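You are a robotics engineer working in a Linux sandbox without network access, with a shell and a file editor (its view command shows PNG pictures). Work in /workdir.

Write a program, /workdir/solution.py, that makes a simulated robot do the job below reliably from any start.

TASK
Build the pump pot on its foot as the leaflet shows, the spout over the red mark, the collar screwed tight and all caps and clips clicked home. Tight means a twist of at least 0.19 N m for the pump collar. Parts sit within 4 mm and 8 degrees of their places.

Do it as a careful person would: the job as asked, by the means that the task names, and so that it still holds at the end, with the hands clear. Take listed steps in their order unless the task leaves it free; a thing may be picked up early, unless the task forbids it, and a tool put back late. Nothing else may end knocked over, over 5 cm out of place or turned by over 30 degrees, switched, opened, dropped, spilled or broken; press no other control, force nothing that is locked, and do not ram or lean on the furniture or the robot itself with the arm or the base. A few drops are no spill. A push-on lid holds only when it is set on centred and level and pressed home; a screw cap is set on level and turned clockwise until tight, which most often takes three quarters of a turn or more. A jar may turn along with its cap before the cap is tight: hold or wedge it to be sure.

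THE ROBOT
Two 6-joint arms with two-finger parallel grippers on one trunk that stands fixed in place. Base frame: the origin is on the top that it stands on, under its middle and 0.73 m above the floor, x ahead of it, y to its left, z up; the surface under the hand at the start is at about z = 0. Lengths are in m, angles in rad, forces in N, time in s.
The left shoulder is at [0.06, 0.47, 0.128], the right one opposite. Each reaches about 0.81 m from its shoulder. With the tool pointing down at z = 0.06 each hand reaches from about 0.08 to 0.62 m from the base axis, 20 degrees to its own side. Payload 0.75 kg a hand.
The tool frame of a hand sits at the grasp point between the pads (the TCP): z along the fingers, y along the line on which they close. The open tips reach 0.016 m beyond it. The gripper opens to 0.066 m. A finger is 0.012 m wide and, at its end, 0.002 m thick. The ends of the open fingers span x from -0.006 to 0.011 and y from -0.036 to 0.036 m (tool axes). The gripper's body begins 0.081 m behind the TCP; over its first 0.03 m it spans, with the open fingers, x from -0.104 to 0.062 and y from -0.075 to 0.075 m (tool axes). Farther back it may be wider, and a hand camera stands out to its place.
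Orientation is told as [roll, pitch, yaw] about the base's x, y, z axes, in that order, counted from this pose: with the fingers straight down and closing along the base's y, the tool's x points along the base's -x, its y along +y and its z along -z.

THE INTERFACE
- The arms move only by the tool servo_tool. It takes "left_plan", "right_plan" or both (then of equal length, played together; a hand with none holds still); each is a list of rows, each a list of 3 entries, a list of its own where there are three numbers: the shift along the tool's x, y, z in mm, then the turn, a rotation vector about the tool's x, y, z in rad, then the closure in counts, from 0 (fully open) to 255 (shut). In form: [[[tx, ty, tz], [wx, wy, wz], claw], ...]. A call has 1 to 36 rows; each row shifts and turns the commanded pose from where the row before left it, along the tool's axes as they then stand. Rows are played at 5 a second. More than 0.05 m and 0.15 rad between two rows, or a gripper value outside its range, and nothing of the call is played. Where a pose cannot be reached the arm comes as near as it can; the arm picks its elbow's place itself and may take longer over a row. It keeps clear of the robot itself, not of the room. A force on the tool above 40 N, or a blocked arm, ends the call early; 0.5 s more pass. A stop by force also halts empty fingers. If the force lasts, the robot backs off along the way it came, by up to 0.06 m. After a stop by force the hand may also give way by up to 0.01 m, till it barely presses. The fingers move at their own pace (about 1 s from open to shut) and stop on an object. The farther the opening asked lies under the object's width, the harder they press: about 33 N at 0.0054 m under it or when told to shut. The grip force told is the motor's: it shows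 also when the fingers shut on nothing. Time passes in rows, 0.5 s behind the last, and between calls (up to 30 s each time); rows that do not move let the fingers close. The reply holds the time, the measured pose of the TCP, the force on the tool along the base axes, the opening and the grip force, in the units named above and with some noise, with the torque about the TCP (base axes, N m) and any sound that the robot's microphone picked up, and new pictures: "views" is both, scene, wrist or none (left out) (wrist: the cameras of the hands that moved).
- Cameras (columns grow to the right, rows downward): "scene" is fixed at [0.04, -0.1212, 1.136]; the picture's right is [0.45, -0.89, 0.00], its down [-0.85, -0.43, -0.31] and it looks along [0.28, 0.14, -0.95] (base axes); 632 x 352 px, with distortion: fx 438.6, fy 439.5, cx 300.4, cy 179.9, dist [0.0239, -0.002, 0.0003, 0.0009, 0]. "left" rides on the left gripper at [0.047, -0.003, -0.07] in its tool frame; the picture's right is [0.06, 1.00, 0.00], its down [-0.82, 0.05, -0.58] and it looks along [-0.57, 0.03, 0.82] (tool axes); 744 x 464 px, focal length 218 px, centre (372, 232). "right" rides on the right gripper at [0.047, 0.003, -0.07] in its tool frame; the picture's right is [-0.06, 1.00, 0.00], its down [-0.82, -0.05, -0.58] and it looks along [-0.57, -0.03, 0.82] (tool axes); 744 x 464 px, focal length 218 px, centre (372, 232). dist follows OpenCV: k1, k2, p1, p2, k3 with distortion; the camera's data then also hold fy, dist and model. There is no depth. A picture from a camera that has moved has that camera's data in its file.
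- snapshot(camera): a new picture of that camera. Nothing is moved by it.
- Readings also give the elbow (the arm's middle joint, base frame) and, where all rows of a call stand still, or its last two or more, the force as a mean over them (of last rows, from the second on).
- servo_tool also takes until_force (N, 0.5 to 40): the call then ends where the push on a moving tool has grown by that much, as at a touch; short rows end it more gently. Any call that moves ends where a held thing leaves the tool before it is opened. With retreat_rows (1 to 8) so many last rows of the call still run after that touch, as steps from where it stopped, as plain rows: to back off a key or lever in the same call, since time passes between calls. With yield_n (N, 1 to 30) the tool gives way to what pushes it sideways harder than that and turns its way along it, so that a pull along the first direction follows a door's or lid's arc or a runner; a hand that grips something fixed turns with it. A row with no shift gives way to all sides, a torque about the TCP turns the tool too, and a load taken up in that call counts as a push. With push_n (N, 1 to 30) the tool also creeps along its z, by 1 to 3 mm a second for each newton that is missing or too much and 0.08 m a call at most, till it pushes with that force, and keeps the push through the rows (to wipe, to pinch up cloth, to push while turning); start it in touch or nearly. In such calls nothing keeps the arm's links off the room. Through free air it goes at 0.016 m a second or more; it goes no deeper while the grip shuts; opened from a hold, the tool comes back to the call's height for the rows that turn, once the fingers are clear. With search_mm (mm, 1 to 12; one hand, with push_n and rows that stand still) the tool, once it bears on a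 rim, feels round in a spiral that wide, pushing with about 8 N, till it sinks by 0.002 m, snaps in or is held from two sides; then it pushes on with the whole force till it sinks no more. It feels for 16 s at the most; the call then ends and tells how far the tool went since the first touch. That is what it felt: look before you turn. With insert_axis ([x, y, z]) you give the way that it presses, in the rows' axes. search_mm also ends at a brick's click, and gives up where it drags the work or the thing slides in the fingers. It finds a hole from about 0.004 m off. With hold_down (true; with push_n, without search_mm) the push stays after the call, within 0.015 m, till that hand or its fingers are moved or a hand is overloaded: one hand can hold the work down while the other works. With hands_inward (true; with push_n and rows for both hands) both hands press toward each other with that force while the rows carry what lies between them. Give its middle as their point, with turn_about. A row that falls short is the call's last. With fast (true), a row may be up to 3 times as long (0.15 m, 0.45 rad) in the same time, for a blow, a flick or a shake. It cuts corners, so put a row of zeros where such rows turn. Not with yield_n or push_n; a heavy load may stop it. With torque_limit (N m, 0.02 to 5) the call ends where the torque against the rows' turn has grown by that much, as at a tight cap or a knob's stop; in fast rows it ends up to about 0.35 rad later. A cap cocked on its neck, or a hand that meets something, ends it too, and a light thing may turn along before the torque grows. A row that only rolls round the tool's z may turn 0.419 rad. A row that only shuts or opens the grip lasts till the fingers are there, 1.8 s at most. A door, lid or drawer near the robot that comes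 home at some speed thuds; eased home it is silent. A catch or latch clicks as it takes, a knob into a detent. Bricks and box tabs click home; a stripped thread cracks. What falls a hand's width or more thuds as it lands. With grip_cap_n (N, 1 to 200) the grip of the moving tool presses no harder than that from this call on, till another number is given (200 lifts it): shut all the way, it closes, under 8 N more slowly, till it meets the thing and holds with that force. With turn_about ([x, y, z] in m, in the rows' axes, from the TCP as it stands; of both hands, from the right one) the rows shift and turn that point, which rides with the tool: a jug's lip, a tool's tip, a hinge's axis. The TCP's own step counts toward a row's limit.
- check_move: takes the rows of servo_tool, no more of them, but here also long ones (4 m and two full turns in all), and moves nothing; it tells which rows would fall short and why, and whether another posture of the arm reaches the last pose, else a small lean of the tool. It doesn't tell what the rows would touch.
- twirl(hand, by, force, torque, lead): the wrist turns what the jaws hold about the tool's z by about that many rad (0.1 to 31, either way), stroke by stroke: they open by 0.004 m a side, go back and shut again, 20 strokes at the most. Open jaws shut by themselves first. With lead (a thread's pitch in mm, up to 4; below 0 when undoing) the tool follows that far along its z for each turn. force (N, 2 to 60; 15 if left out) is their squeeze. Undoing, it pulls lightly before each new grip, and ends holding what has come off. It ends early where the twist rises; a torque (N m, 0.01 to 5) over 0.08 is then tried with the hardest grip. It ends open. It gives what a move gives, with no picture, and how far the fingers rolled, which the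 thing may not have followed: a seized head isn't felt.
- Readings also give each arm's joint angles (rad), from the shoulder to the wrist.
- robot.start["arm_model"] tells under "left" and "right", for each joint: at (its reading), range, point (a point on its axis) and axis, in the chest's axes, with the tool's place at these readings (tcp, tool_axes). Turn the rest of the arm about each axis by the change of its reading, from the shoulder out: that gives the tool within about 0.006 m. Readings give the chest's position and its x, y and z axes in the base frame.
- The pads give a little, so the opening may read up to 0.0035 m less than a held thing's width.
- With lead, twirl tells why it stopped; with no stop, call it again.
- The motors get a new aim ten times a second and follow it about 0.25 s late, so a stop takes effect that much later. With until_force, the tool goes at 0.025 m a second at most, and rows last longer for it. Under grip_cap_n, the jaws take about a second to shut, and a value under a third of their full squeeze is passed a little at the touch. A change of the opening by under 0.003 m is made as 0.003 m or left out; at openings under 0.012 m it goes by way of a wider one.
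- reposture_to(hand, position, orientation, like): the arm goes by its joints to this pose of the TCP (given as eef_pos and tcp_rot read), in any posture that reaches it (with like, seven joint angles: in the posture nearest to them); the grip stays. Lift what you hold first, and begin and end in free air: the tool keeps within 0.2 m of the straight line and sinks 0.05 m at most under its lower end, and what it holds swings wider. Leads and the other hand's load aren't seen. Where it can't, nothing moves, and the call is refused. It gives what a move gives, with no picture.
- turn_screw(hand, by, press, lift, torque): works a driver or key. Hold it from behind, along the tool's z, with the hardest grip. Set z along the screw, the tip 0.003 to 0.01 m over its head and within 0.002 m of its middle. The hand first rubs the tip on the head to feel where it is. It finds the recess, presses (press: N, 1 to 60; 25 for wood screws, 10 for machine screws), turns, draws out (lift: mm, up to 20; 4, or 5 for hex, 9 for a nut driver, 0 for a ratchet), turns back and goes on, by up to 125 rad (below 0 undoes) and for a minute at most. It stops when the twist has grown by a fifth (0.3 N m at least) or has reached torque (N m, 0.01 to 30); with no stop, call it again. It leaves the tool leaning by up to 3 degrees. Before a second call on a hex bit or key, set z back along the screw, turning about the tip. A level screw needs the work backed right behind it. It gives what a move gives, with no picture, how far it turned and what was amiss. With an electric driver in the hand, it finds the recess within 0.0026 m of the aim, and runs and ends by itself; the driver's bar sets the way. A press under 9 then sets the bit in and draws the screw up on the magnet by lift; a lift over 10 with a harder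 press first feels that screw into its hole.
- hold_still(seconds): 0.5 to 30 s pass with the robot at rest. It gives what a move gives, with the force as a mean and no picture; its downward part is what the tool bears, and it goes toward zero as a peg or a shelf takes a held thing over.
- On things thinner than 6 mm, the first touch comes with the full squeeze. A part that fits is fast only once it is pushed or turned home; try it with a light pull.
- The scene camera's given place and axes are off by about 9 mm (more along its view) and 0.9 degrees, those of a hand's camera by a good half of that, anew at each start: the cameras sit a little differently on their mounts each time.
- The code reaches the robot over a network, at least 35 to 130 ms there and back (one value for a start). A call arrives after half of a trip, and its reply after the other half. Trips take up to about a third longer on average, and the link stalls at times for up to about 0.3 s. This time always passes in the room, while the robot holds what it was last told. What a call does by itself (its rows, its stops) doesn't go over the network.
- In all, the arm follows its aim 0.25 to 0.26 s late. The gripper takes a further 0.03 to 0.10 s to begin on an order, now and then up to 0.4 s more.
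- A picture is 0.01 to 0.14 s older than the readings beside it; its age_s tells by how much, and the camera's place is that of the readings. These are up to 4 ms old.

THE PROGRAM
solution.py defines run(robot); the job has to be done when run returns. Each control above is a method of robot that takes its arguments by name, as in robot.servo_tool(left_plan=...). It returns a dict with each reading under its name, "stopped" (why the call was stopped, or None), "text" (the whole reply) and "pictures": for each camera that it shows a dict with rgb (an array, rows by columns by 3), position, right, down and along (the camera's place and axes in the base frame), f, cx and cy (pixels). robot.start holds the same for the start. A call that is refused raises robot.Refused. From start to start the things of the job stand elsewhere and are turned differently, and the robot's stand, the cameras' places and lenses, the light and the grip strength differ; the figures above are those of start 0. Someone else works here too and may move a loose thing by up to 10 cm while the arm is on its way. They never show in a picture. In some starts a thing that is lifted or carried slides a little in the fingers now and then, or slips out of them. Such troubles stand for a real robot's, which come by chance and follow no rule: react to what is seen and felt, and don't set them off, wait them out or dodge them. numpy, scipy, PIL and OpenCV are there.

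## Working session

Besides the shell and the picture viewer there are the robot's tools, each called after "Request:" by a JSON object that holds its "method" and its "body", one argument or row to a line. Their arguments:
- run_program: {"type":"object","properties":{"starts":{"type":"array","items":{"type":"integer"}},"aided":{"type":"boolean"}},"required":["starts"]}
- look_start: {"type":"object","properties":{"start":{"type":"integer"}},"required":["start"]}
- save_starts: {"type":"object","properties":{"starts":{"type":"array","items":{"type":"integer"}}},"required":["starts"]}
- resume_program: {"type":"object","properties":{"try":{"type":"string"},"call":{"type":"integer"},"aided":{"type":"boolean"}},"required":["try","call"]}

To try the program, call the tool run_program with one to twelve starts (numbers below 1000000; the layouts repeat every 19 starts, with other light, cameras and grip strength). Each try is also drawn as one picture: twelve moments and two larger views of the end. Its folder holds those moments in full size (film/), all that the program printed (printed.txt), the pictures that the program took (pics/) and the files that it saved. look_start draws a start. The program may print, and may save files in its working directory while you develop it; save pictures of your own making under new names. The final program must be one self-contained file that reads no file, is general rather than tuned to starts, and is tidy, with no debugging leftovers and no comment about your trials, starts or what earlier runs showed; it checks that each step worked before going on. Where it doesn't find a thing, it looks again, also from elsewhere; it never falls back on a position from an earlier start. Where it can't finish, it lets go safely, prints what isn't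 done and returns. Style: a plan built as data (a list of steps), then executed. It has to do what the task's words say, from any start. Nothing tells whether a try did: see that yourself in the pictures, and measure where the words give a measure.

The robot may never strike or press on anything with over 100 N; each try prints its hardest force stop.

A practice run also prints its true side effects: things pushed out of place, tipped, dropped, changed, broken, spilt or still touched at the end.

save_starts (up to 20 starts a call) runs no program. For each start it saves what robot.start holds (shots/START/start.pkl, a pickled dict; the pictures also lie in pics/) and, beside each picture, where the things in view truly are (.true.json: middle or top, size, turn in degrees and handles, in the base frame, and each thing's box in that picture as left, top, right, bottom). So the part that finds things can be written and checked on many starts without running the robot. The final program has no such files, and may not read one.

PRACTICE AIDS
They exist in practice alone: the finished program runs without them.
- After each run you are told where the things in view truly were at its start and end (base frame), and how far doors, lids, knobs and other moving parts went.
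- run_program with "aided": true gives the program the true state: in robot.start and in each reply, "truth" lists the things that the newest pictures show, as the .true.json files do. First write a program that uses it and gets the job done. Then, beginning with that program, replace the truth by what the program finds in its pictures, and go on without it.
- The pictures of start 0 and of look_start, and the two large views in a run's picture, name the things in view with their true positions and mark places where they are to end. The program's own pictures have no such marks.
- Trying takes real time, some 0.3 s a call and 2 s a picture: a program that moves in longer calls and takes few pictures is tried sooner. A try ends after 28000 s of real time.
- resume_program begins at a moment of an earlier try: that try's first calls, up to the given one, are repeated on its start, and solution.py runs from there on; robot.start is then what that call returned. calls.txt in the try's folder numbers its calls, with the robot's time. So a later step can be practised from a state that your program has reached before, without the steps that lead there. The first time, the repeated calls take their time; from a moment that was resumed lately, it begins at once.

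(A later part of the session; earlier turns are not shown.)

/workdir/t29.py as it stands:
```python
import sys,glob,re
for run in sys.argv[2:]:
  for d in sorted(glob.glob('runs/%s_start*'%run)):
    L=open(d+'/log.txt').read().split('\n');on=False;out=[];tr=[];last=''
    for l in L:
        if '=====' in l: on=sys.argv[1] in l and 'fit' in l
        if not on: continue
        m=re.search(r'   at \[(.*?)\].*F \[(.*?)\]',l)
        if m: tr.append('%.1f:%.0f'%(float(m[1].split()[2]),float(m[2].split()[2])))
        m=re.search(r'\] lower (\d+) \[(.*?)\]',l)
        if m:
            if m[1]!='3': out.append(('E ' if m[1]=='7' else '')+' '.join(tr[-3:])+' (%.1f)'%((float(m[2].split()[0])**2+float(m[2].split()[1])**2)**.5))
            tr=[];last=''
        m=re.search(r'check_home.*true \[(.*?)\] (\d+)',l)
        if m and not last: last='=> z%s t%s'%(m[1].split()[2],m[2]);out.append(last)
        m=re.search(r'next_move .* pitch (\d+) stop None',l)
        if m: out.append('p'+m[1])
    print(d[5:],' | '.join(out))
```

```bash
cd /workdir && cat src/s7_job.py
```

```text
# ---------------------------------------------------------------- the job

@dataclass
class Step:
    action: str
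    part: str = ""
    on: str = ""            # the part of the pot that it is centred by
    height: float = 0.0     # of its underside in the finished pot
    entry: float = 0.0      # how far above that it first meets the pot
    lift: float = 0.0       # how far above that it has to be carried, if farther
    let_go: float = 0.0     # how far above that the fingers have to let it go
    rim: float = 0.0        # the height of a rim that the fingertips would wedge in
    press: float = 0.0      # the most force that it is pressed with to click home
    offset: float = 0.0     # of its place, from the axis toward the red mark
    aside: float = 0.0      # how far from the side it is brought in
    hook: float = 0.0       # how far it is hooked over on its far side before its near side follows
    play: tuple = (0.001, 0.001)        # how far it may be off along its x and y and still go in


PLAN = [
    Step("survey"),
    Step("fit", "ball ring", "foot", 0.008, entry=0.008),
    Step("fit", "bottom pan", "foot", 0.016, entry=0.016),
    Step("fit", "pivot cap", "bottom pan", 0.020, entry=0.012, press=25),
    Step("fit", "liner seat", "bottom pan", 0.020, entry=0.016),
    Step("fit", "glass liner", "bottom pan", 0.038, entry=0.008),
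    Step("fit", "steel jacket", "bottom pan", 0.020, entry=0.024, lift=0.152),
    Step("press", "steel jacket", "bottom pan", 0.020, press=18),
    Step("fit", "trim band", "steel jacket", 0.044, entry=0.107, let_go=0.102, rim=0.151),
    Step("fit", "neck seal", "glass liner", 0.151, entry=0.0225, let_go=0.0195, rim=0.172, hook=0.001),
    Step("fit", "shoulder", "steel jacket", 0.141, entry=0.0125, lift=0.036, press=32),
    Step("fit", "riser tube", "shoulder", 0.052, entry=0.119, lift=0.171, let_go=0.054, rim=0.2235),
    Step("fit", "spout", "shoulder", 0.1635, entry=0.0095, press=25, offset=0.0563, play=(0.001, 0.003)),
    Step("fit", "bellows", "shoulder", 0.186, entry=0.0375, let_go=0.0205, rim=0.2235),
    Step("fit", "spring", "shoulder", 0.1895, entry=0.025, lift=0.034, let_go=0.012),
    Step("fit", "push plate", "shoulder", 0.216, entry=0.007),
    Step("fit", "collar", "shoulder", 0.218, entry=0.006, lift=0.027),
    Step("screw", "collar", "shoulder", 0.212),
    Step("fit", "press cap", "collar", 0.236, entry=0.008, press=27),
    Step("fit", "handle", "shoulder", 0.1635, entry=0.0135, press=30, aside=0.05, play=(0.0006, 0.0016)),
    Step("align", "handle"),
]

ATTEMPTS = 6
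PECKS = 16              # how often a part feels for its place in one attempt
HOVER = 0.015           # how far over the pot a part is held for a look
THREAD = 0.003 / (2 * np.pi)
DRAG = 2.5              # the force that a hand reads as it goes down through free air
MARK = Shape(blocks=[FOOT.blocks[0] * 1000])


class Guesses:
    """Where a place that is felt for may lie, as offsets from where it is seen, and how likely each is."""

    def __init__(self, play):
        self.offsets, self.play = (np.array(list(np.ndindex(21, 21))) - 10) * 0.0004, np.array(play)
        self.odds = (1 + (norm(self.offsets) / 0.0015) ** 2) ** -3

    def chances(self, offsets):
        return np.exp(-0.5 * norm((offsets[..., None, :] - self.offsets) / self.play) ** 2)

    def best(self):
        return self.offsets[(self.chances(self.offsets) @ self.odds).argmax()]

    def missed(self, offset):
        self.odds *= 1 - 0.7 * self.chances(offset)


class Job:
    def __init__(self, robot):
        self.scene = Scene([Arm(robot, side) for side in ("left", "right")])
        self.eyes = Eyes(self.scene)
        self.failures = 0       # in the step at hand

    def clicks_owed(self, step):
        """How many clicks are still to be heard for the steps up to this one."""
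        return sum(one.press > 0 for one in PLAN[:PLAN.index(step) + 1]) - sum(arm.clicks for arm in self.scene.arms)

    # ---- taking and letting go

    def confirm(self, name, hold, spread, least):
        """Measures a part from the hand that is coming for it; gives the tool's pose at the grasp, and the view."""
        scene, before, view = self.scene, self.scene.at[name], self.eyes.look(hold.arm)
        found = self.eyes.locate(name, [view], spread)
        if found.quality < least / (1 + self.failures) or norm((found.T - before)[:3, 3]) > 0.008:
            scene.doubts.add(name)
            raise Trouble(f"the {name} is not where it was")
        round_part = PARTS[name].spins > 2 and not PARTS[name].keyed
        scene.at[name] = found.T @ turn(Z, -yaw_of(inv(before) @ found.T) * round_part)
        return scene.at[name] @ hold.alike @ hold.grasp, view

    def approach(self, name, hold, spread):
        """Brings the open fingers round a part, by two close looks at it; gives the tool's pose there."""
        arm, scene = hold.arm, self.scene
        arm.jaws(opening_for(hold.width, hold.room))
        scene.go(arm, arm.reach(scene.at[name] @ hold.alike @ hold.grasp @ shift(z=-BACK_OFF)))
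        T, view = self.confirm(name, hold, spread, SURE)
        self.eyes.review(view, name)
        if any(norm((scene.at[other] - T)[:2, 3]) < 0.25 for other in scene.doubts) and not self.failures:
            raise Trouble(f"something near the {name} has been moved")
        arm.glide(T @ shift(z=-0.022))
        arm.settle(T @ shift(z=-0.022), within=0.0015)
        T, _ = self.confirm(name, hold, spread / 2, 0.7 * SURE)
        arm.glide(T @ shift(z=-0.004), 0.25)
        arm.nudge(T @ shift(z=-0.002))
        arm.settle(T, within=0.0008)
        if norm((arm.tool() - T)[:3, 3]) > 0.005:
            scene.doubts.add(name)
            arm.barred.append(arm.q)
            raise Trouble(f"the fingers do not get round the {name}")
        return T

    def holds_well(self, view):
        """Measures the held part; tells whether it shows in the hand and has not slid far in the fingers."""
        pinch = apply(self.scene.held[view.arm][1], PAD)
        seen = self.eyes.measure_hold(view) > 0.38 - 0.06 * self.failures
        return seen and norm(apply(self.scene.held[view.arm][1], PAD) - pinch) < 0.009 + 0.002 * self.failures

    def take(self, name, hold):
        arm, scene = hold.arm, self.scene
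        scene.park(scene.other(arm))
        T = self.approach(name, hold, ON_TABLE)
        scene.held[arm] = name, inv(scene.at.pop(name) @ hold.alike) @ arm.tool()
        arm.jaws(0, PARTS[name].squeeze)
        if abs(arm.width - hold.width) > 0.0045:
            self.let_go(arm)
            scene.doubts.add(name)
            raise Trouble(f"the fingers do not close on the {name} as they should")
        arm.glide(shift(z=PARTS[name].rise) @ T, 0.2)
        arm.glide(scene.way_out(arm), 0.25)
        if not self.holds_well(self.eyes.look(arm)):
            arm.glide(shift(z=max(PARTS[name].rise, 0.024)) @ T, 0.25)
            self.lower(arm, T, PAD, 4, 0.0, 0.004)
            self.let_go(arm)
            scene.doubts.add(name)
            raise Trouble(f"the {name} does not sit right in the hand")

    def let_go(self, arm):
        """Eases off, opens the fingers and draws them back as far as the arm reaches."""
        arm.relax()
        gripped, opening = arm.width, opening_for(arm.width, 0.008)
        arm.jaws(opening)
        for _ in range(3):
            if arm.width < opening - 0.003 and arm in self.scene.held:      # the fingers are hemmed in: out with them
                arm.jaws(gripped - 0.003)
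                arm.glide(shift(z=0.004) @ arm.tool(), 0.2)
                arm.jaws(opening)
        if arm.width < opening - 0.003:
            arm.jaws((gripped + arm.width) / 2)
        if arm in self.scene.held:
            name, grasp = self.scene.held.pop(arm)
            self.scene.at[name] = arm.tool() @ inv(grasp)
        for back in (BACK_OFF, 0.04, 0.025, 0.012):
            with suppress(NoWay):
                return arm.glide(arm.tool() @ shift(z=-back), 0.3)

    def lower(self, arm, T, point, force, until=-0.01, free=1.0):
        """Brings the tool straight down toward T, till a click, a push of that force, or the height until.

        Heights are those of a point in the tool's frame, over where it lies at T; above the height free it is in
        free air. It gives the height that is left.
        """
        def height():
            return (apply(arm.tool(), point) - apply(T, point))[2]

        push, clicks, wanted = 0.0, arm.clicks, height()
        for _ in range(100):
            before = height()
            if before < until + 0.0007 or push > force + 12 or arm.clicks != clicks:
                break
            stride = 0.0015 if abs(before - free) < 0.004 else 0.003
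            wanted = max(min(wanted, before) - stride, before - 0.003, until)
            arm.nudge(shift(z=wanted) @ T, 0.35 * (wanted > free),
                      arm.give(apply(arm.tool(), point), [0, 0, 0, 0, 0, -push]))
            felt = arm.force[2] - DRAG
            if felt > force + (0 if before - height() < 0.0008 else 4):
                break
            push += (height() - wanted) * (1000 if min(felt, force - 7) > 3 else 400 * (wanted <= free))
        return height()

    def lower_part(self, arm, goal, *limits):
        grasp = self.scene.held[arm][1]
        return self.lower(arm, goal @ grasp, inv(grasp)[:3, 3], *limits)

    def put_down(self, arm, spots=()):
        """Sets the held part on the table: at one of the given spots if it can, else at a free one."""
        scene = self.scene
        name, grasp = scene.held[arm]
        hanging = turn(Y, np.pi) @ inv(grasp)       # the last resort: as it hangs under the hand
        hanging[2, 3] += max(-apply(hanging, PARTS[name].shape.points)[:, 2].min(), 0.02)
        for spot in [*spots, *(spot for rest in (*PARTS[name].rests, hanging) for spot in scene.free_spots(name, rest, 25))]:
            with suppress(NoWay):
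                spot = scene.turned_to_suit(arm, spot, UP * RISE)
                scene.go(arm, arm.reach(shift(z=RISE) @ spot @ grasp))
                break
        else:
            raise Trouble(f"there is no place to put the {name} down")
        self.eyes.measure_hold(self.eyes.look(arm))
        arm.glide(shift(z=0.008) @ spot @ scene.held[arm][1], 0.25)
        self.lower_part(arm, spot, 3, -0.006, 0.004)
        self.let_go(arm)
        scene.at[name] = shift(*(scene.at[name] - spot)[:2, 3]) @ spot
        found = self.eyes.locate(name, [self.eyes.look(arm)], ON_TABLE)
        if found.quality > SURE:
            scene.at[name] = found.T
        else:
            scene.doubts.add(name)

    # ---- building

    def place_of(self, step):
        at = self.scene.at
        yaw = yaw_of(at["shoulder" if step.on == "shoulder" else "foot"])
        return shift(*at[step.on][:2, 3], step.height) @ turn(Z, yaw) @ shift(y=-step.offset)

    def sight(self, arm, step, goal):
        """Measures the held part and the pot in one picture; gives the goal as it lies in that picture."""
        view, scene = self.eyes.look(arm), self.scene
        if not self.holds_well(view):
            self.put_down(arm)
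            raise Trouble(f"the {step.part} has shifted in the hand")
        before, found = self.place_of(step), self.eyes.locate(step.on, [view], ON_POT)
        if found.quality > 0.5 * SURE and found.count > 30:
            scene.move_pot(shift(*(found.T - scene.at[step.on])[:2, 3]))
            scene.at[step.on] = scene.at[step.on] @ turn(Z, yaw_of(inv(scene.at[step.on]) @ found.T) * PARTS[step.on].keyed)
        elif found.count > 100 * (1 + self.failures):
            scene.doubts.add("foot")
            raise Trouble("the pot is not where it was")
        return self.place_of(step) @ inv(before) @ goal

    def peck(self, arm, step, goal):
        """Feels for the held part's place at the goal, and presses it home there; tells whether it is in."""
        held, entry, owed = self.scene.held, step.entry - step.let_go, self.clicks_owed(step)
        pad = apply(goal @ held[arm][1], PAD)
        outward = unit((pad - goal[:3, 3]) * [1, 1, 0]) * step.hook
        goal = shift(*pad - outward) @ twist(np.r_[np.cross(outward, UP) * 60, 0, 0, 0]) @ shift(*-pad) @ goal
        arm.glide(shift(z=entry + 0.008) @ goal @ held[arm][1], 0.25)
        if step.aside:
            with suppress(NoWay):
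                self.eyes.measure_swing(arm, step.on)
        arm.settle(shift(z=entry + 0.005) @ goal @ held[arm][1], inv(held[arm][1])[:3, 3], 0.6 * min(step.play), 4)
        lowest = 0.0 if step.let_go else -0.01
        if step.rim:
            lowest = step.rim + 0.003 - apply(goal @ held[arm][1], FINGER_ENDS)[:, 2].min()
        if step.hook:
            self.lower_part(arm, goal, 4, lowest + 0.002, entry)
            goal = shift(*2 * outward) @ goal
            arm.nudge(shift(z=lowest + 0.0015) @ goal @ held[arm][1], 0)
        left = self.lower_part(arm, goal, 4, lowest, entry)
        if left > (0.55 * entry if step.press else max(entry - 0.004, lowest + 0.001)):
            return False
        if step.rim and left < lowest - 0.001:
            arm.nudge(shift(z=lowest + 0.001) @ goal @ held[arm][1], 0)
        if step.press:
            for _ in range(3):      # a press on the pot's axis also brings home what lies under the part
                if self.clicks_owed(step) >= (owed if step.offset else min(owed, 1)):
                    self.lower_part(arm, goal, step.press)
            return self.clicks_owed(step) < owed
        if left > 0.004 and not step.let_go:
            self.lower_part(arm, goal, 11, 0.001)
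        return True

    def insert(self, arm, step, goal, way):
        """Carries the held part over the pot, feels it into its place, and lets it go."""
        scene, entry, top = self.scene, step.entry - step.let_go, way[2]

        def tool(height, x=0.0, y=0.0):
            return shift(x, y, height) @ goal @ scene.held[arm][1]

        if norm((arm.tool() - tool(0))[:2, 3]) > 0.02:
            scene.go(arm, arm.reach(tool(top, *way[:2])))
            goal = self.sight(arm, step, goal)
            for height in [top] * (step.aside > 0 or step.lift > step.entry):
                arm.glide(tool(height), 0.3)
                arm.settle(tool(height), inv(scene.held[arm][1])[:3, 3], 0.001, 3)
        guesses, doubtful = Guesses(step.play), step.aside or step.lift or self.failures
        for count in range(PECKS):
            if doubtful:
                arm.glide(tool(entry + HOVER), 0.3)
                goal = scene.turned_to_suit(arm, self.sight(arm, step, goal), way * UP)
            if self.peck(arm, step, goal @ shift(*guesses.best())):
                if step.press:
                    del scene.held[arm]
                    scene.add_to_pot(step.part, self.place_of(step))
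                scene.park(scene.other(arm))
                return self.let_go(arm)
            stop = (inv(goal) @ arm.tool() @ inv(scene.held[arm][1]))[:3, 3]
            guesses.missed(stop[:2])
            doubtful = count % 3 == 0 or abs(stop[2] - entry) > 0.004
        scene.park(scene.other(arm))
        arm.glide(tool(top), 0.3)
        scene.doubts.add("foot")
        raise Trouble(f"the {step.part} does not go into its place")

    def bring_fingers(self, arm, on, end, tip, over):
        """Brings the shut fingers to that far over a pose by the pot; gives the pose as the hand's camera finds it."""
        scene = self.scene
        arm.jaws(0.001)
        scene.go(arm, arm.reach(shift(z=over) @ end @ shift(z=-0.03)))
        found = self.eyes.locate(on, [self.eyes.look(arm)], ON_POT)
        if found.quality > SURE:
            end = shift(*(found.T - scene.at[on])[:2, 3]) @ end
        arm.glide(shift(z=over) @ end, 0.25)
        arm.settle(shift(z=over) @ end, tip)
        return end

    def withdraw_fingers(self, arm):
        arm.glide(shift(z=0.005) @ arm.tool() @ shift(z=-BACK_OFF), 0.3)
        arm.jaws(0.04)

    def ease_down(self, step):
        """Presses on the high side of a ring that has caught on its way down; gives the arm that did it."""
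        scene, profile = self.scene, PARTS[step.part].shape.profile
        T, choices = scene.at[step.part], []
        side, lean, heading, roll = RANDOM.uniform((-0.6, 0, -1, -np.pi), (0.6, 1.1, 1, np.pi), (500, 4)).T
        sides = turn(Z, np.arctan2(-T[1, 2], -T[0, 2]) + side)
        tools = sides @ turn(Z, heading) @ turn(Y, np.pi + lean) @ turn(Z, roll)
        inward = (tools[:, :3, 0] * sides[:, :3, 0]).sum(1) < 0
        corners = np.where(inward[:, None], (0.0083, 0, 0.016), (-0.0021, 0, 0.016))
        spots = scene.at[step.on][:3, 3] + sides[:, :3, 0] * (profile[:, 0].min() + 0.0012)
        spots[:, 2] = max(T[2, 3] - 0.012, step.height + 0.001) + profile[:, 1].max()
        tools[:, :3, 3] = spots - (tools[:, :3, :3] @ corners[..., None])[..., 0]
        start = T[2, 3] + profile[:, 0].max() * tilt_of(T) + profile[:, 1].max() + 0.01 - spots[0, 2]
        for arm in scene.arms:
            costs = scene.rate(arm, tools, 0.002, UP * start, scene.things([step.part]), 0.001) + 2 * side ** 2 + lean ** 2
            choices += [(costs[k], arm, tools[k], corners[k]) for k, in best_of(costs, 1)]
        if not choices:
            raise Trouble(f"no finger gets at the {step.part}")
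        _, arm, end, corner = min(choices, key=lambda choice: choice[0])
        scene.park(scene.other(arm))
        self.lower(arm, self.bring_fingers(arm, step.on, end, corner, start), corner, 7, 0.0, start - 0.008)
        self.withdraw_fingers(arm)
        return arm

    def check_home(self, step, arm):
        """Sees to it that a part sits in its place, with pictures from other sides where one leaves a doubt."""
        scene, name = self.scene, step.part
        views = [self.eyes.look(arm)]
        self.eyes.review(views[0], name)
        for count in range(18):
            goal = self.place_of(step)
            found = self.eyes.measure_seat(name, goal, step.entry, views)
            seen = found.quality > (SURE if len(views) == 1 else 0.7 * SURE) and len(views) > (found.match < 0.6)
            if seen and abs(found.T - goal)[:3, 3].max() < 0.0035 and tilt_of(found.T) < 0.12:
                return scene.add_to_pot(name, shift(*found.T[:2, 3], step.height) @ turn(Z, yaw_of(found.T)))
            high_side = found.T[2, 3] + PARTS[name].shape.high[0] * np.sin(tilt_of(found.T))
            if len(views) < 3:
                scene.at[name] = found.T if seen else goal
                views.append(self.eyes.look_at(PARTS[name].shape, scene.at[name], views, [name]))
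            elif seen and step.let_go and high_side < step.height + step.entry - 0.005:
                views = [self.eyes.look(self.ease_down(step))]
            elif not seen and count < 3:        # the pot may have been moved
                scene.doubts.add("foot")
                self.eyes.find_again("foot")
                views = [self.eyes.look_at(PARTS[name].shape, self.place_of(step), [], [name])]
            else:
                break
        if not seen:
            scene.doubts.add(name)
        raise Trouble(f"the {name} does not sit in its place")

    # ---- the steps

    def survey(self, _):
        self.eyes.survey(self.eyes.look_round(self.scene.arms))

    def fit(self, step):
        scene, name, stages = self.scene, step.part, []
        if PARTS[name].grooved and name in scene.at:
            self.eyes.tell_ends(name)
        for _ in range(7):
            if name in scene.pot:
                return
            goal, stop = shift(z=step.let_go) @ self.place_of(step), None
            ways = {arm: goal[:3, 1] * step.aside * np.sign(apply(inv(goal), arm.shoulder)[1])
                    + UP * (max(step.lift, step.entry) - step.let_go + HOVER) for arm in scene.arms}
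            if not scene.held:
                wanted = scene.lying_on(name) or name
                if PARTS[wanted].keyed and not PARTS[wanted].key:
                    self.eyes.tell_sides(wanted)
                if wanted == name:
                    hold, stop = scene.next_move(name, stages, goal, ways)
                else:
                    hold, stop = scene.next_move(wanted, [])
                self.take(wanted, hold)
            (arm, (wanted, _)), = scene.held.items()
            if wanted == name and stop is None:
                with suppress(NoRoom):
                    self.insert(arm, step, scene.turned_to_suit(arm, goal, ways[arm]), ways[arm])
                    return None if step.press else self.check_home(step, arm)
            self.put_down(arm, [] if stop is None else [stop])
        raise Trouble(f"no hand can bring the {name} to its place")

    def press(self, step):
        """Lays the shut fingers of both hands across the jacket's rim, on opposite sides, and presses till it clicks."""
        scene, tip, owed = self.scene, np.array([0.003, 0, 0.016]), self.clicks_owed(step)
        if owed < 1 or self.failures > 1:       # failing that, the shoulder presses it home
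            return
        lean, heading = RANDOM.uniform((0.95, -0.7), (1.2, 0.7), (30, 2)).T
        leaning = turn(Z, heading) @ turn(Y, np.pi + lean) @ turn(Z, np.arange(30) * np.pi) @ shift(*-tip)
        sides = scene.at[step.part] @ turn(Z, np.arange(24) * np.pi / 12)[:, None]
        tools = sides @ shift(0.043, 0, PARTS[step.part].shape.high[2] + 0.005) @ leaning
        costs = [scene.rate(arm, tools, 0.002, UP * 0.02, scene.things([step.part])) + heading ** 2 - 2 * lean
                 for arm in scene.arms]
        pairs = best_of(costs[0].min(1) + np.roll(costs[1].min(1), 12), 1)
        if not pairs:
            raise Trouble(f"the hands have no room to press the {step.part} home")
        for arm in scene.arms:
            scene.park(arm)
        ends = {arm: self.bring_fingers(arm, step.part, tools[side, cost[side].argmin()], tip, 0.012)
                for arm, cost, side in zip(scene.arms, costs, (pairs[0][0], pairs[0][0] - 12))}
        for force, arm in zip(step.press * np.array([0.25, 0.5, 0.75, 0.9, 1, 1]), scene.arms * 3):
            if self.clicks_owed(step) == owed:
                self.lower(arm, ends[arm], tip, force, -0.008, 0.004)
        for arm in scene.arms:
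            arm.relax()
        for arm in scene.arms:
            self.withdraw_fingers(arm)
        if self.clicks_owed(step) >= owed:
            raise Trouble(f"the {step.part} does not click home")

    def screw(self, step):
        """One hand holds the tower of the pot; the other turns the collar stroke by stroke till it is tight."""
        scene = self.scene
        holding, turning = scene.screwing_holds()
        helper, arm = holding.arm, turning.arm
        scene.park(arm)
        self.approach("shoulder", holding, ON_POT)
        helper.jaws(0)
        self.approach("collar", turning, ON_POT)
        collar, turned, twists, tight = scene.at["collar"], 0.0, [], False

        def tool_at(angle):
            sunk = np.clip(THREAD * turned, 0, max(collar[2, 3] - step.height, 0))
            return shift(z=-sunk) @ collar @ turn(Z, -angle) @ turning.grasp

        while not tight and turned < 10 * np.pi:
            arm.jaws(0)
            angle, rise = 0.0, np.zeros(1)
            while angle < STROKE * np.pi / 12 and not tight:
                stride = 0.14 if rise[-1] < 0.14 else 0.035
                angle, turned = angle + stride, turned + stride
                arm.nudge(tool_at(angle), 0, arm.give(collar[:3, 3], [0, 0, 0, 0, 0, -3 - 2 * self.failures]))
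                twists.append(-arm.torque @ arm.tool()[:3, 2])
                rise = np.array(twists) - min(np.percentile(twists, 30), 0.15)
                tight = len(rise) > 1 and rise[-2:].min() > 0.42 or len(rise) > 16 and rise[-16:].min() > 0.24
            arm.relax()
            arm.jaws(FULL_OPEN)
            if not tight:
                arm.travel([arm.reach(tool_at(back)) for back in np.linspace(angle, 0, 7)[1:]])
                arm.settle(tool_at(0), within=0.0012, tries=3)
        log('screwed', turned, np.round(twists, 2).tolist())  # DEV
        self.let_go(arm)
        self.let_go(helper)
        if not tight:
            raise Trouble("the collar does not get tight")
        self.check_home(step, arm)

    def align(self, step):
        """Turns the pot on its foot, by the handle, till the spout is over the red mark."""
        scene, eyes = self.scene, self.eyes
        for _ in range(4):
            views = []
            for shape, name in ((MARK, "foot"), (SHOULDER, "shoulder"), (MARK, "foot")):
                views.append(eyes.look_at(shape, scene.at[name], views, [name]))
            for name in ("foot", "shoulder", step.part):
                found = eyes.locate(name, views, ON_POT * [1, 1, 3, 1, 1, 1])
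                if found.quality < 0.5 * SURE:
                    scene.doubts.add("foot")
                    raise Trouble(f"the {name} is not to be seen")
                scene.at[name] = found.T
            error = yaw_of(inv(scene.at["shoulder"]) @ scene.at["foot"])
            log('align error', np.degrees(error))  # DEV
            if abs(error) < 0.03:
                return
            scene.at[step.part] = scene.at["shoulder"] @ shift(z=(scene.at[step.part] - scene.at["shoulder"])[2, 3])
            hold = min((scene.best_hold(step.part, arm, scene.rate_grasps(arm, step.part, scene.at[step.part], UP * 0, ROOMY))
                        for arm in scene.arms), key=lambda hold: hold.cost)
            scene.park(scene.other(hold.arm))
            self.approach(step.part, hold, ON_POT)
            hold.arm.jaws(0)
            axis = shift(*scene.at["shoulder"][:2, 3])
            swing = axis @ turn(Z, np.clip(error, -0.5, 0.5)) @ inv(axis)
            T = swing @ hold.arm.tool()
            hold.arm.glide(T, 0.2)
            hold.arm.settle(T, tries=3)
            self.let_go(hold.arm)
            for name in ("shoulder", "spout", step.part):
                scene.at[name] = swing @ scene.at[name]
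        raise Trouble("the spout does not stay over the red mark")

    # ---- when something goes wrong

    def recover(self):
        """Takes the hands out of whatever they were in the midst of, and the empty ones out of the way."""
        scene = self.scene
        for arm in scene.arms:
            if arm in scene.held and arm.width < EMPTY:
                name, grasp = scene.held.pop(arm)
                scene.at[name] = shift(*(arm.tool() @ inv(grasp))[:2, 3])
                scene.doubts.add(name)
            with suppress(Trouble):
                if scene.clearance(arm, arm.q[None], scene.load(arm)) > 0.01:
                    continue
                if arm in scene.held:
                    arm.glide(shift(z=0.03) @ arm.tool(), 0.25)
                else:
                    self.let_go(arm)
        for arm in scene.arms:
            with suppress(Trouble):
                if arm not in scene.held:
                    scene.park(arm)

    def carry_out(self, step):
        """Does a step, with new attempts after a trouble; tells whether it is done."""
        self.scene.slack = 0.0
        for arm in self.scene.arms:
            arm.barred.clear()
        for self.failures in range(ATTEMPTS):
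            try:
                for name in sorted(self.scene.doubts, key=lambda name: (name != "foot", name)):
                    if not self.eyes.find_again(name) and name in self.scene.pot + [step.part]:
                        raise Trouble(f"the {name} is nowhere to be seen")
                    self.scene.doubts.discard(name)
                getattr(self, step.action)(step)
                return True
            except Trouble as trouble:
                print(f"{step.action} {step.part}: {trouble}")
                self.recover()
        return False

    def finish(self):
        """Puts down what a hand still holds, and takes the hands away."""
        for arm in self.scene.arms:
            with suppress(Trouble):
                if arm in self.scene.held:
                    self.put_down(arm)
                self.scene.park(arm)


def run(robot):
    job = Job(robot)
    left = list(PLAN)
    while left and job.carry_out(left[0]):
        left.pop(0)
    job.finish()
    if left:
        print("Not done: " + ", ".join(f"{step.action} {step.part}".strip() for step in left))
    elif job.clicks_owed(PLAN[-1]) > 0:
        print("Not done: the pot is put together, but one of its clips may not be home.")
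    else:
        print("The pump pot is built.")
```

```bash
cd /workdir && grep -h "regain\|^home\| home " runs/038_*/log.txt | head -30; echo; grep "TRIAL\|SPOUT" runs/038_*/printed.txt; echo; grep '!!' runs/038_*/log.txt; python t29.py seal 038 2>&1 | cut -c1-260 | head -60
```

```text
[156 244] regain False [-0.1  5.  -0.   0.2 -0.  -1.2]
[158 246] home [-0.9  9.6 10.1  2.8  0.9 -4.9]
[121 198] regain False [ 1.5  4.5  3.4 -3.5  0.   1.5]
[123 200] home [ 3.4 12.7 -0.3  3.1  8.2 -0.6]
[154 251] regain False [-1.3  3.8  2.1 -0.3  1.2  0.6]
[156 253] home [-3.5  2.4  4.3  1.   8.9 -5.4]
[153 233] regain False [ 1.   4.1  1.1 -2.2  2.9  0.9]
[155 234] home [ 6.7  7.6 16.5 -3.1 -0.5  6.7]
[116 209] regain False [ 1.6  4.2  1.7 -2.3 -0.8  1.6]
[118 211] home [-0.7  9.8 10.8  3.   1.  -5.6]
[113 183] regain False [ 1.4  4.5  1.5 -2.3 -0.9  1.4]
[115 185] home [ 2.9 11.9  3.   1.8  5.6  0.8]
[151 232] regain False [ 1.   4.7  1.6 -1.2  0.7  0.9]
[153 234] home [ 2.6 10.4  8.4  0.7  1.8 -4.3]
[108 183] regain False [ 1.8  3.6  3.9 -1.9 -0.4 -0.2]
[110 185] home [ 1.3  8.1  8.7  4.1  0.8 -0.8]
[108 182] regain False [ 2.8  3.9  0.9 -2.4  0.2  1.7]
[110 184] home [ 6.8 11.9 10.2  1.2 -1.4  4.7]
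[133 221] regain False [ 1.   3.3  3.1 -0.2 -1.3  0.9]
[135 223] home [ 2.8 10.8  7.1  2.   4.7 -0.3]
[82 147] regain False [ 1.   6.  -0.8 -0.8  1.8 -1. ]
[84 149] home [ 2.4  8.7  8.4 -0.4  1.5  2.3]
[158 242] regain False [-1.6  5.4 -0.7  0.3  0.4 -1.7]
[160 244] home [-1.6  1.6  4.2  4.3  1.8 -1.7]

runs/038_start0/printed.txt:TRIAL trouble 0.001 the neck seal does not sit in its place [0.385, 0.288, 0.131] 23
runs/038_start0/printed.txt:TRIAL ok 0.001 [0.387, 0.287, 0.116] 0
runs/038_start0/printed.txt:SPOUT [0.4 0.8 0.1]° [ 0.3  0.3 -0.2]mm tilt 89 90
runs/038_start1/printed.txt:TRIAL ok 0 [0.363, 0.23, 0.116] 0
runs/038_start1/printed.txt:SPOUT [-0.3  0.1  0.1]° [ 0.1 -0.7  0. ]mm tilt 90 90
runs/038_start14/printed.txt:TRIAL trouble 0.001 the neck seal does not sit in its place [0.471, 0.296, 0.131] 23
runs/038_start14/printed.txt:TRIAL ok 0.001 [0.47, 0.298, 0.116] 0
runs/038_start14/printed.txt:SPOUT [-0.2  0.4  0.7]° [0.4 0.6 0.1]mm tilt 1 0
runs/038_start2/printed.txt:TRIAL ok 0.001 [0.381, 0.257, 0.116] 0
runs/038_start2/printed.txt:SPOUT [-1.1  0.7  0.4]° [-0.1  0.5  0.2]mm tilt 90 90
runs/038_start3/printed.txt:TRIAL trouble 0 would ease [0.446, 0.24, 0.127] 10
runs/038_start3/printed.txt:SPOUT [-0.3  0.7 -0.1]° [-0.  -0.8 -0.2]mm tilt 89 90
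runs/038_start33/printed.txt:TRIAL ok 0 [0.47, 0.298, 0.116] 0
runs/038_start33/printed.txt:SPOUT [0.3 0.6 0.5]° [-0.5  0.6  0.1]mm tilt 1 0
runs/038_start4/printed.txt:TRIAL ok 0.001 [0.469, 0.304, 0.116] 0
runs/038_start4/printed.txt:SPOUT [ 0.7 -0.2  0.4]° [-0.4  0.9  0.5]mm tilt 91 90
runs/038_start5/printed.txt:TRIAL ok 0 [0.422, 0.222, 0.116] 0
runs/038_start5/printed.txt:SPOUT [ 0.5 -0.2 -0.1]° [0.5 0.6 1.9]mm tilt 90 90
runs/038_start6/printed.txt:TRIAL ok 0.001 [0.456, 0.262, 0.116] 0
runs/038_start6/printed.txt:SPOUT [-0.5 -0.1 -0.3]° [ 0.5 -0.4 -0.2]mm tilt 90 90
runs/038_start7/printed.txt:TRIAL trouble 0 the left hand is empty [0.284, 0.033, 0.004] 0
runs/038_start7/printed.txt:SPOUT [-0.2 -0.5  0. ]° [ 0.6  0.2 -0.2]mm tilt 90 90
runs/038_start8/printed.txt:TRIAL trouble 0.001 the neck seal is not where it was [0.103, -0.068, 0.004] 0
runs/038_start8/printed.txt:SPOUT [-0.   1.1  0.1]° [ 0.4  0.7 -0.2]mm tilt 89 90
runs/038_start9/printed.txt:TRIAL trouble 0 the neck seal does not sit in its place [0.389, 0.352, 0.13] 19
runs/038_start9/printed.txt:TRIAL ok 0 [0.388, 0.35, 0.116] 0
runs/038_start9/printed.txt:SPOUT [-0.2  0.  -0.4]° [-0.2 -0.1 -0.4]mm tilt 90 90

runs/038_start0/log.txt:[107 176] !! TRIAL trouble 0.001 the neck seal does not sit in its place [0.385, 0.288, 0.131] 23
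runs/038_start0/log.txt:[145 223] !! TRIAL ok 0.001 [0.387, 0.287, 0.116] 0
runs/038_start0/log.txt:[153 239] !! SPOUT [0.4 0.8 0.1]° [ 0.3  0.3 -0.2]mm tilt 89 90
runs/038_start1/log.txt:[106 162] !! TRIAL ok 0 [0.363, 0.23, 0.116] 0
runs/038_start1/log.txt:[116 186] !! SPOUT [-0.3  0.1  0.1]° [ 0.1 -0.7  0. ]mm tilt 90 90
runs/038_start14/log.txt:[109 187] !! TRIAL trouble 0.001 the neck seal does not sit in its place [0.471, 0.296, 0.131] 23
runs/038_start14/log.txt:[143 230] !! TRIAL ok 0.001 [0.47, 0.298, 0.116] 0
runs/038_start14/log.txt:[151 246] !! SPOUT [-0.2  0.4  0.7]° [0.4 0.6 0.1]mm tilt 1 0
runs/038_start2/log.txt:[140 210] !! TRIAL ok 0.001 [0.381, 0.257, 0.116] 0
runs/038_start2/log.txt:[150 230] !! SPOUT [-1.1  0.7  0.4]° [-0.1  0.5  0.2]mm tilt 90 90
runs/038_start3/log.txt:[103 176] !! TRIAL trouble 0 would ease [0.446, 0.24, 0.127] 10
runs/038_start3/log.txt:[113 202] !! SPOUT [-0.3  0.7 -0.1]° [-0.  -0.8 -0.2]mm tilt 89 90
runs/038_start33/log.txt:[102 163] !! TRIAL ok 0 [0.47, 0.298, 0.116] 0
runs/038_start33/log.txt:[110 180] !! SPOUT [0.3 0.6 0.5]° [-0.5  0.6  0.1]mm tilt 1 0
runs/038_start4/log.txt:[140 210] !! TRIAL ok 0.001 [0.469, 0.304, 0.116] 0
runs/038_start4/log.txt:[148 226] !! SPOUT [ 0.7 -0.2  0.4]° [-0.4  0.9  0.5]mm tilt 91 90
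runs/038_start5/log.txt:[97 161] !! TRIAL ok 0 [0.422, 0.222, 0.116] 0
runs/038_start5/log.txt:[105 178] !! SPOUT [ 0.5 -0.2 -0.1]° [0.5 0.6 1.9]mm tilt 90 90
runs/038_start6/log.txt:[97 161] !! TRIAL ok 0.001 [0.456, 0.262, 0.116] 0
runs/038_start6/log.txt:[105 179] !! SPOUT [-0.5 -0.1 -0.3]° [ 0.5 -0.4 -0.2]mm tilt 90 90
runs/038_start7/log.txt:[117 196] !! TRIAL trouble 0 the left hand is empty [0.284, 0.033, 0.004] 0
runs/038_start7/log.txt:[130 218] !! SPOUT [-0.2 -0.5  0. ]° [ 0.6  0.2 -0.2]mm tilt 90 90
runs/038_start8/log.txt:[71 129] !! TRIAL trouble 0.001 the neck seal is not where it was [0.103, -0.068, 0.004] 0
runs/038_start8/log.txt:[79 144] !! SPOUT [-0.   1.1  0.1]° [ 0.4  0.7 -0.2]mm tilt 89 90
runs/038_start9/log.txt:[102 170] !! TRIAL trouble 0 the neck seal does not sit in its place [0.389, 0.352, 0.13] 19
runs/038_start9/log.txt:[147 222] !! TRIAL ok 0 [0.388, 0.35, 0.116] 0
runs/038_start9/log.txt:[155 236] !! SPOUT [-0.2  0.  -0.4]° [-0.2 -0.1 -0.4]mm tilt 90 90
038_start0 p7 | 7.4:-0 6.1:0 4.6:1 (0.4) |  (1.3) | => z131. t23 | p0 | 3.8:1 3.6:1 0.8:3 (0.5) |  (0.4) | => z116. t0
038_start1 p15 | 7.4:2 5.5:2 4.4:2 (0.3) | => z116. t0
038_start14 p0 | 4.5:1 3.8:1 3.2:3 (0.8) | -0.8:2 (1.0) | => z131. t23 | p15 | 5.0:2 4.7:3 3.6:2 (0.9) |  (0.3) | => z116. t0
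038_start2 p0 | 4.3:3 3.9:4 3.6:3 (0.7) | 2.6:1 2.0:3 1.7:3 (0.6) | => z116. t0
038_start3 p15 | 4.0:2 3.5:0 1.2:3 (1.1) | => z127. t10
038_start33 p0 | 2.4:3 0.9:2 0.1:0 (1.7) | => z116. t0
038_start4 p0 | 4.5:3 2.9:2 (0.4) |  (0.4) | => z116. t0
038_start5 p0 | 2.0:2 1.2:4 0.0:3 (1.1) | => z116. t0
038_start6 p15 | 7.0:3 6.6:0 3.4:-2 (1.0) |  (1.1) | => z116. t0
038_start7 p0
038_start8 p0
038_start9 p0 | 6.0:4 3.6:2 0.7:6 (0.6) | => z130. t19 | p0 | 4.8:2 2.5:3 2.2:8 (0.2) | 3.4:3 2.3:2 -0.1:3 (0.8) | => z116. t0
```

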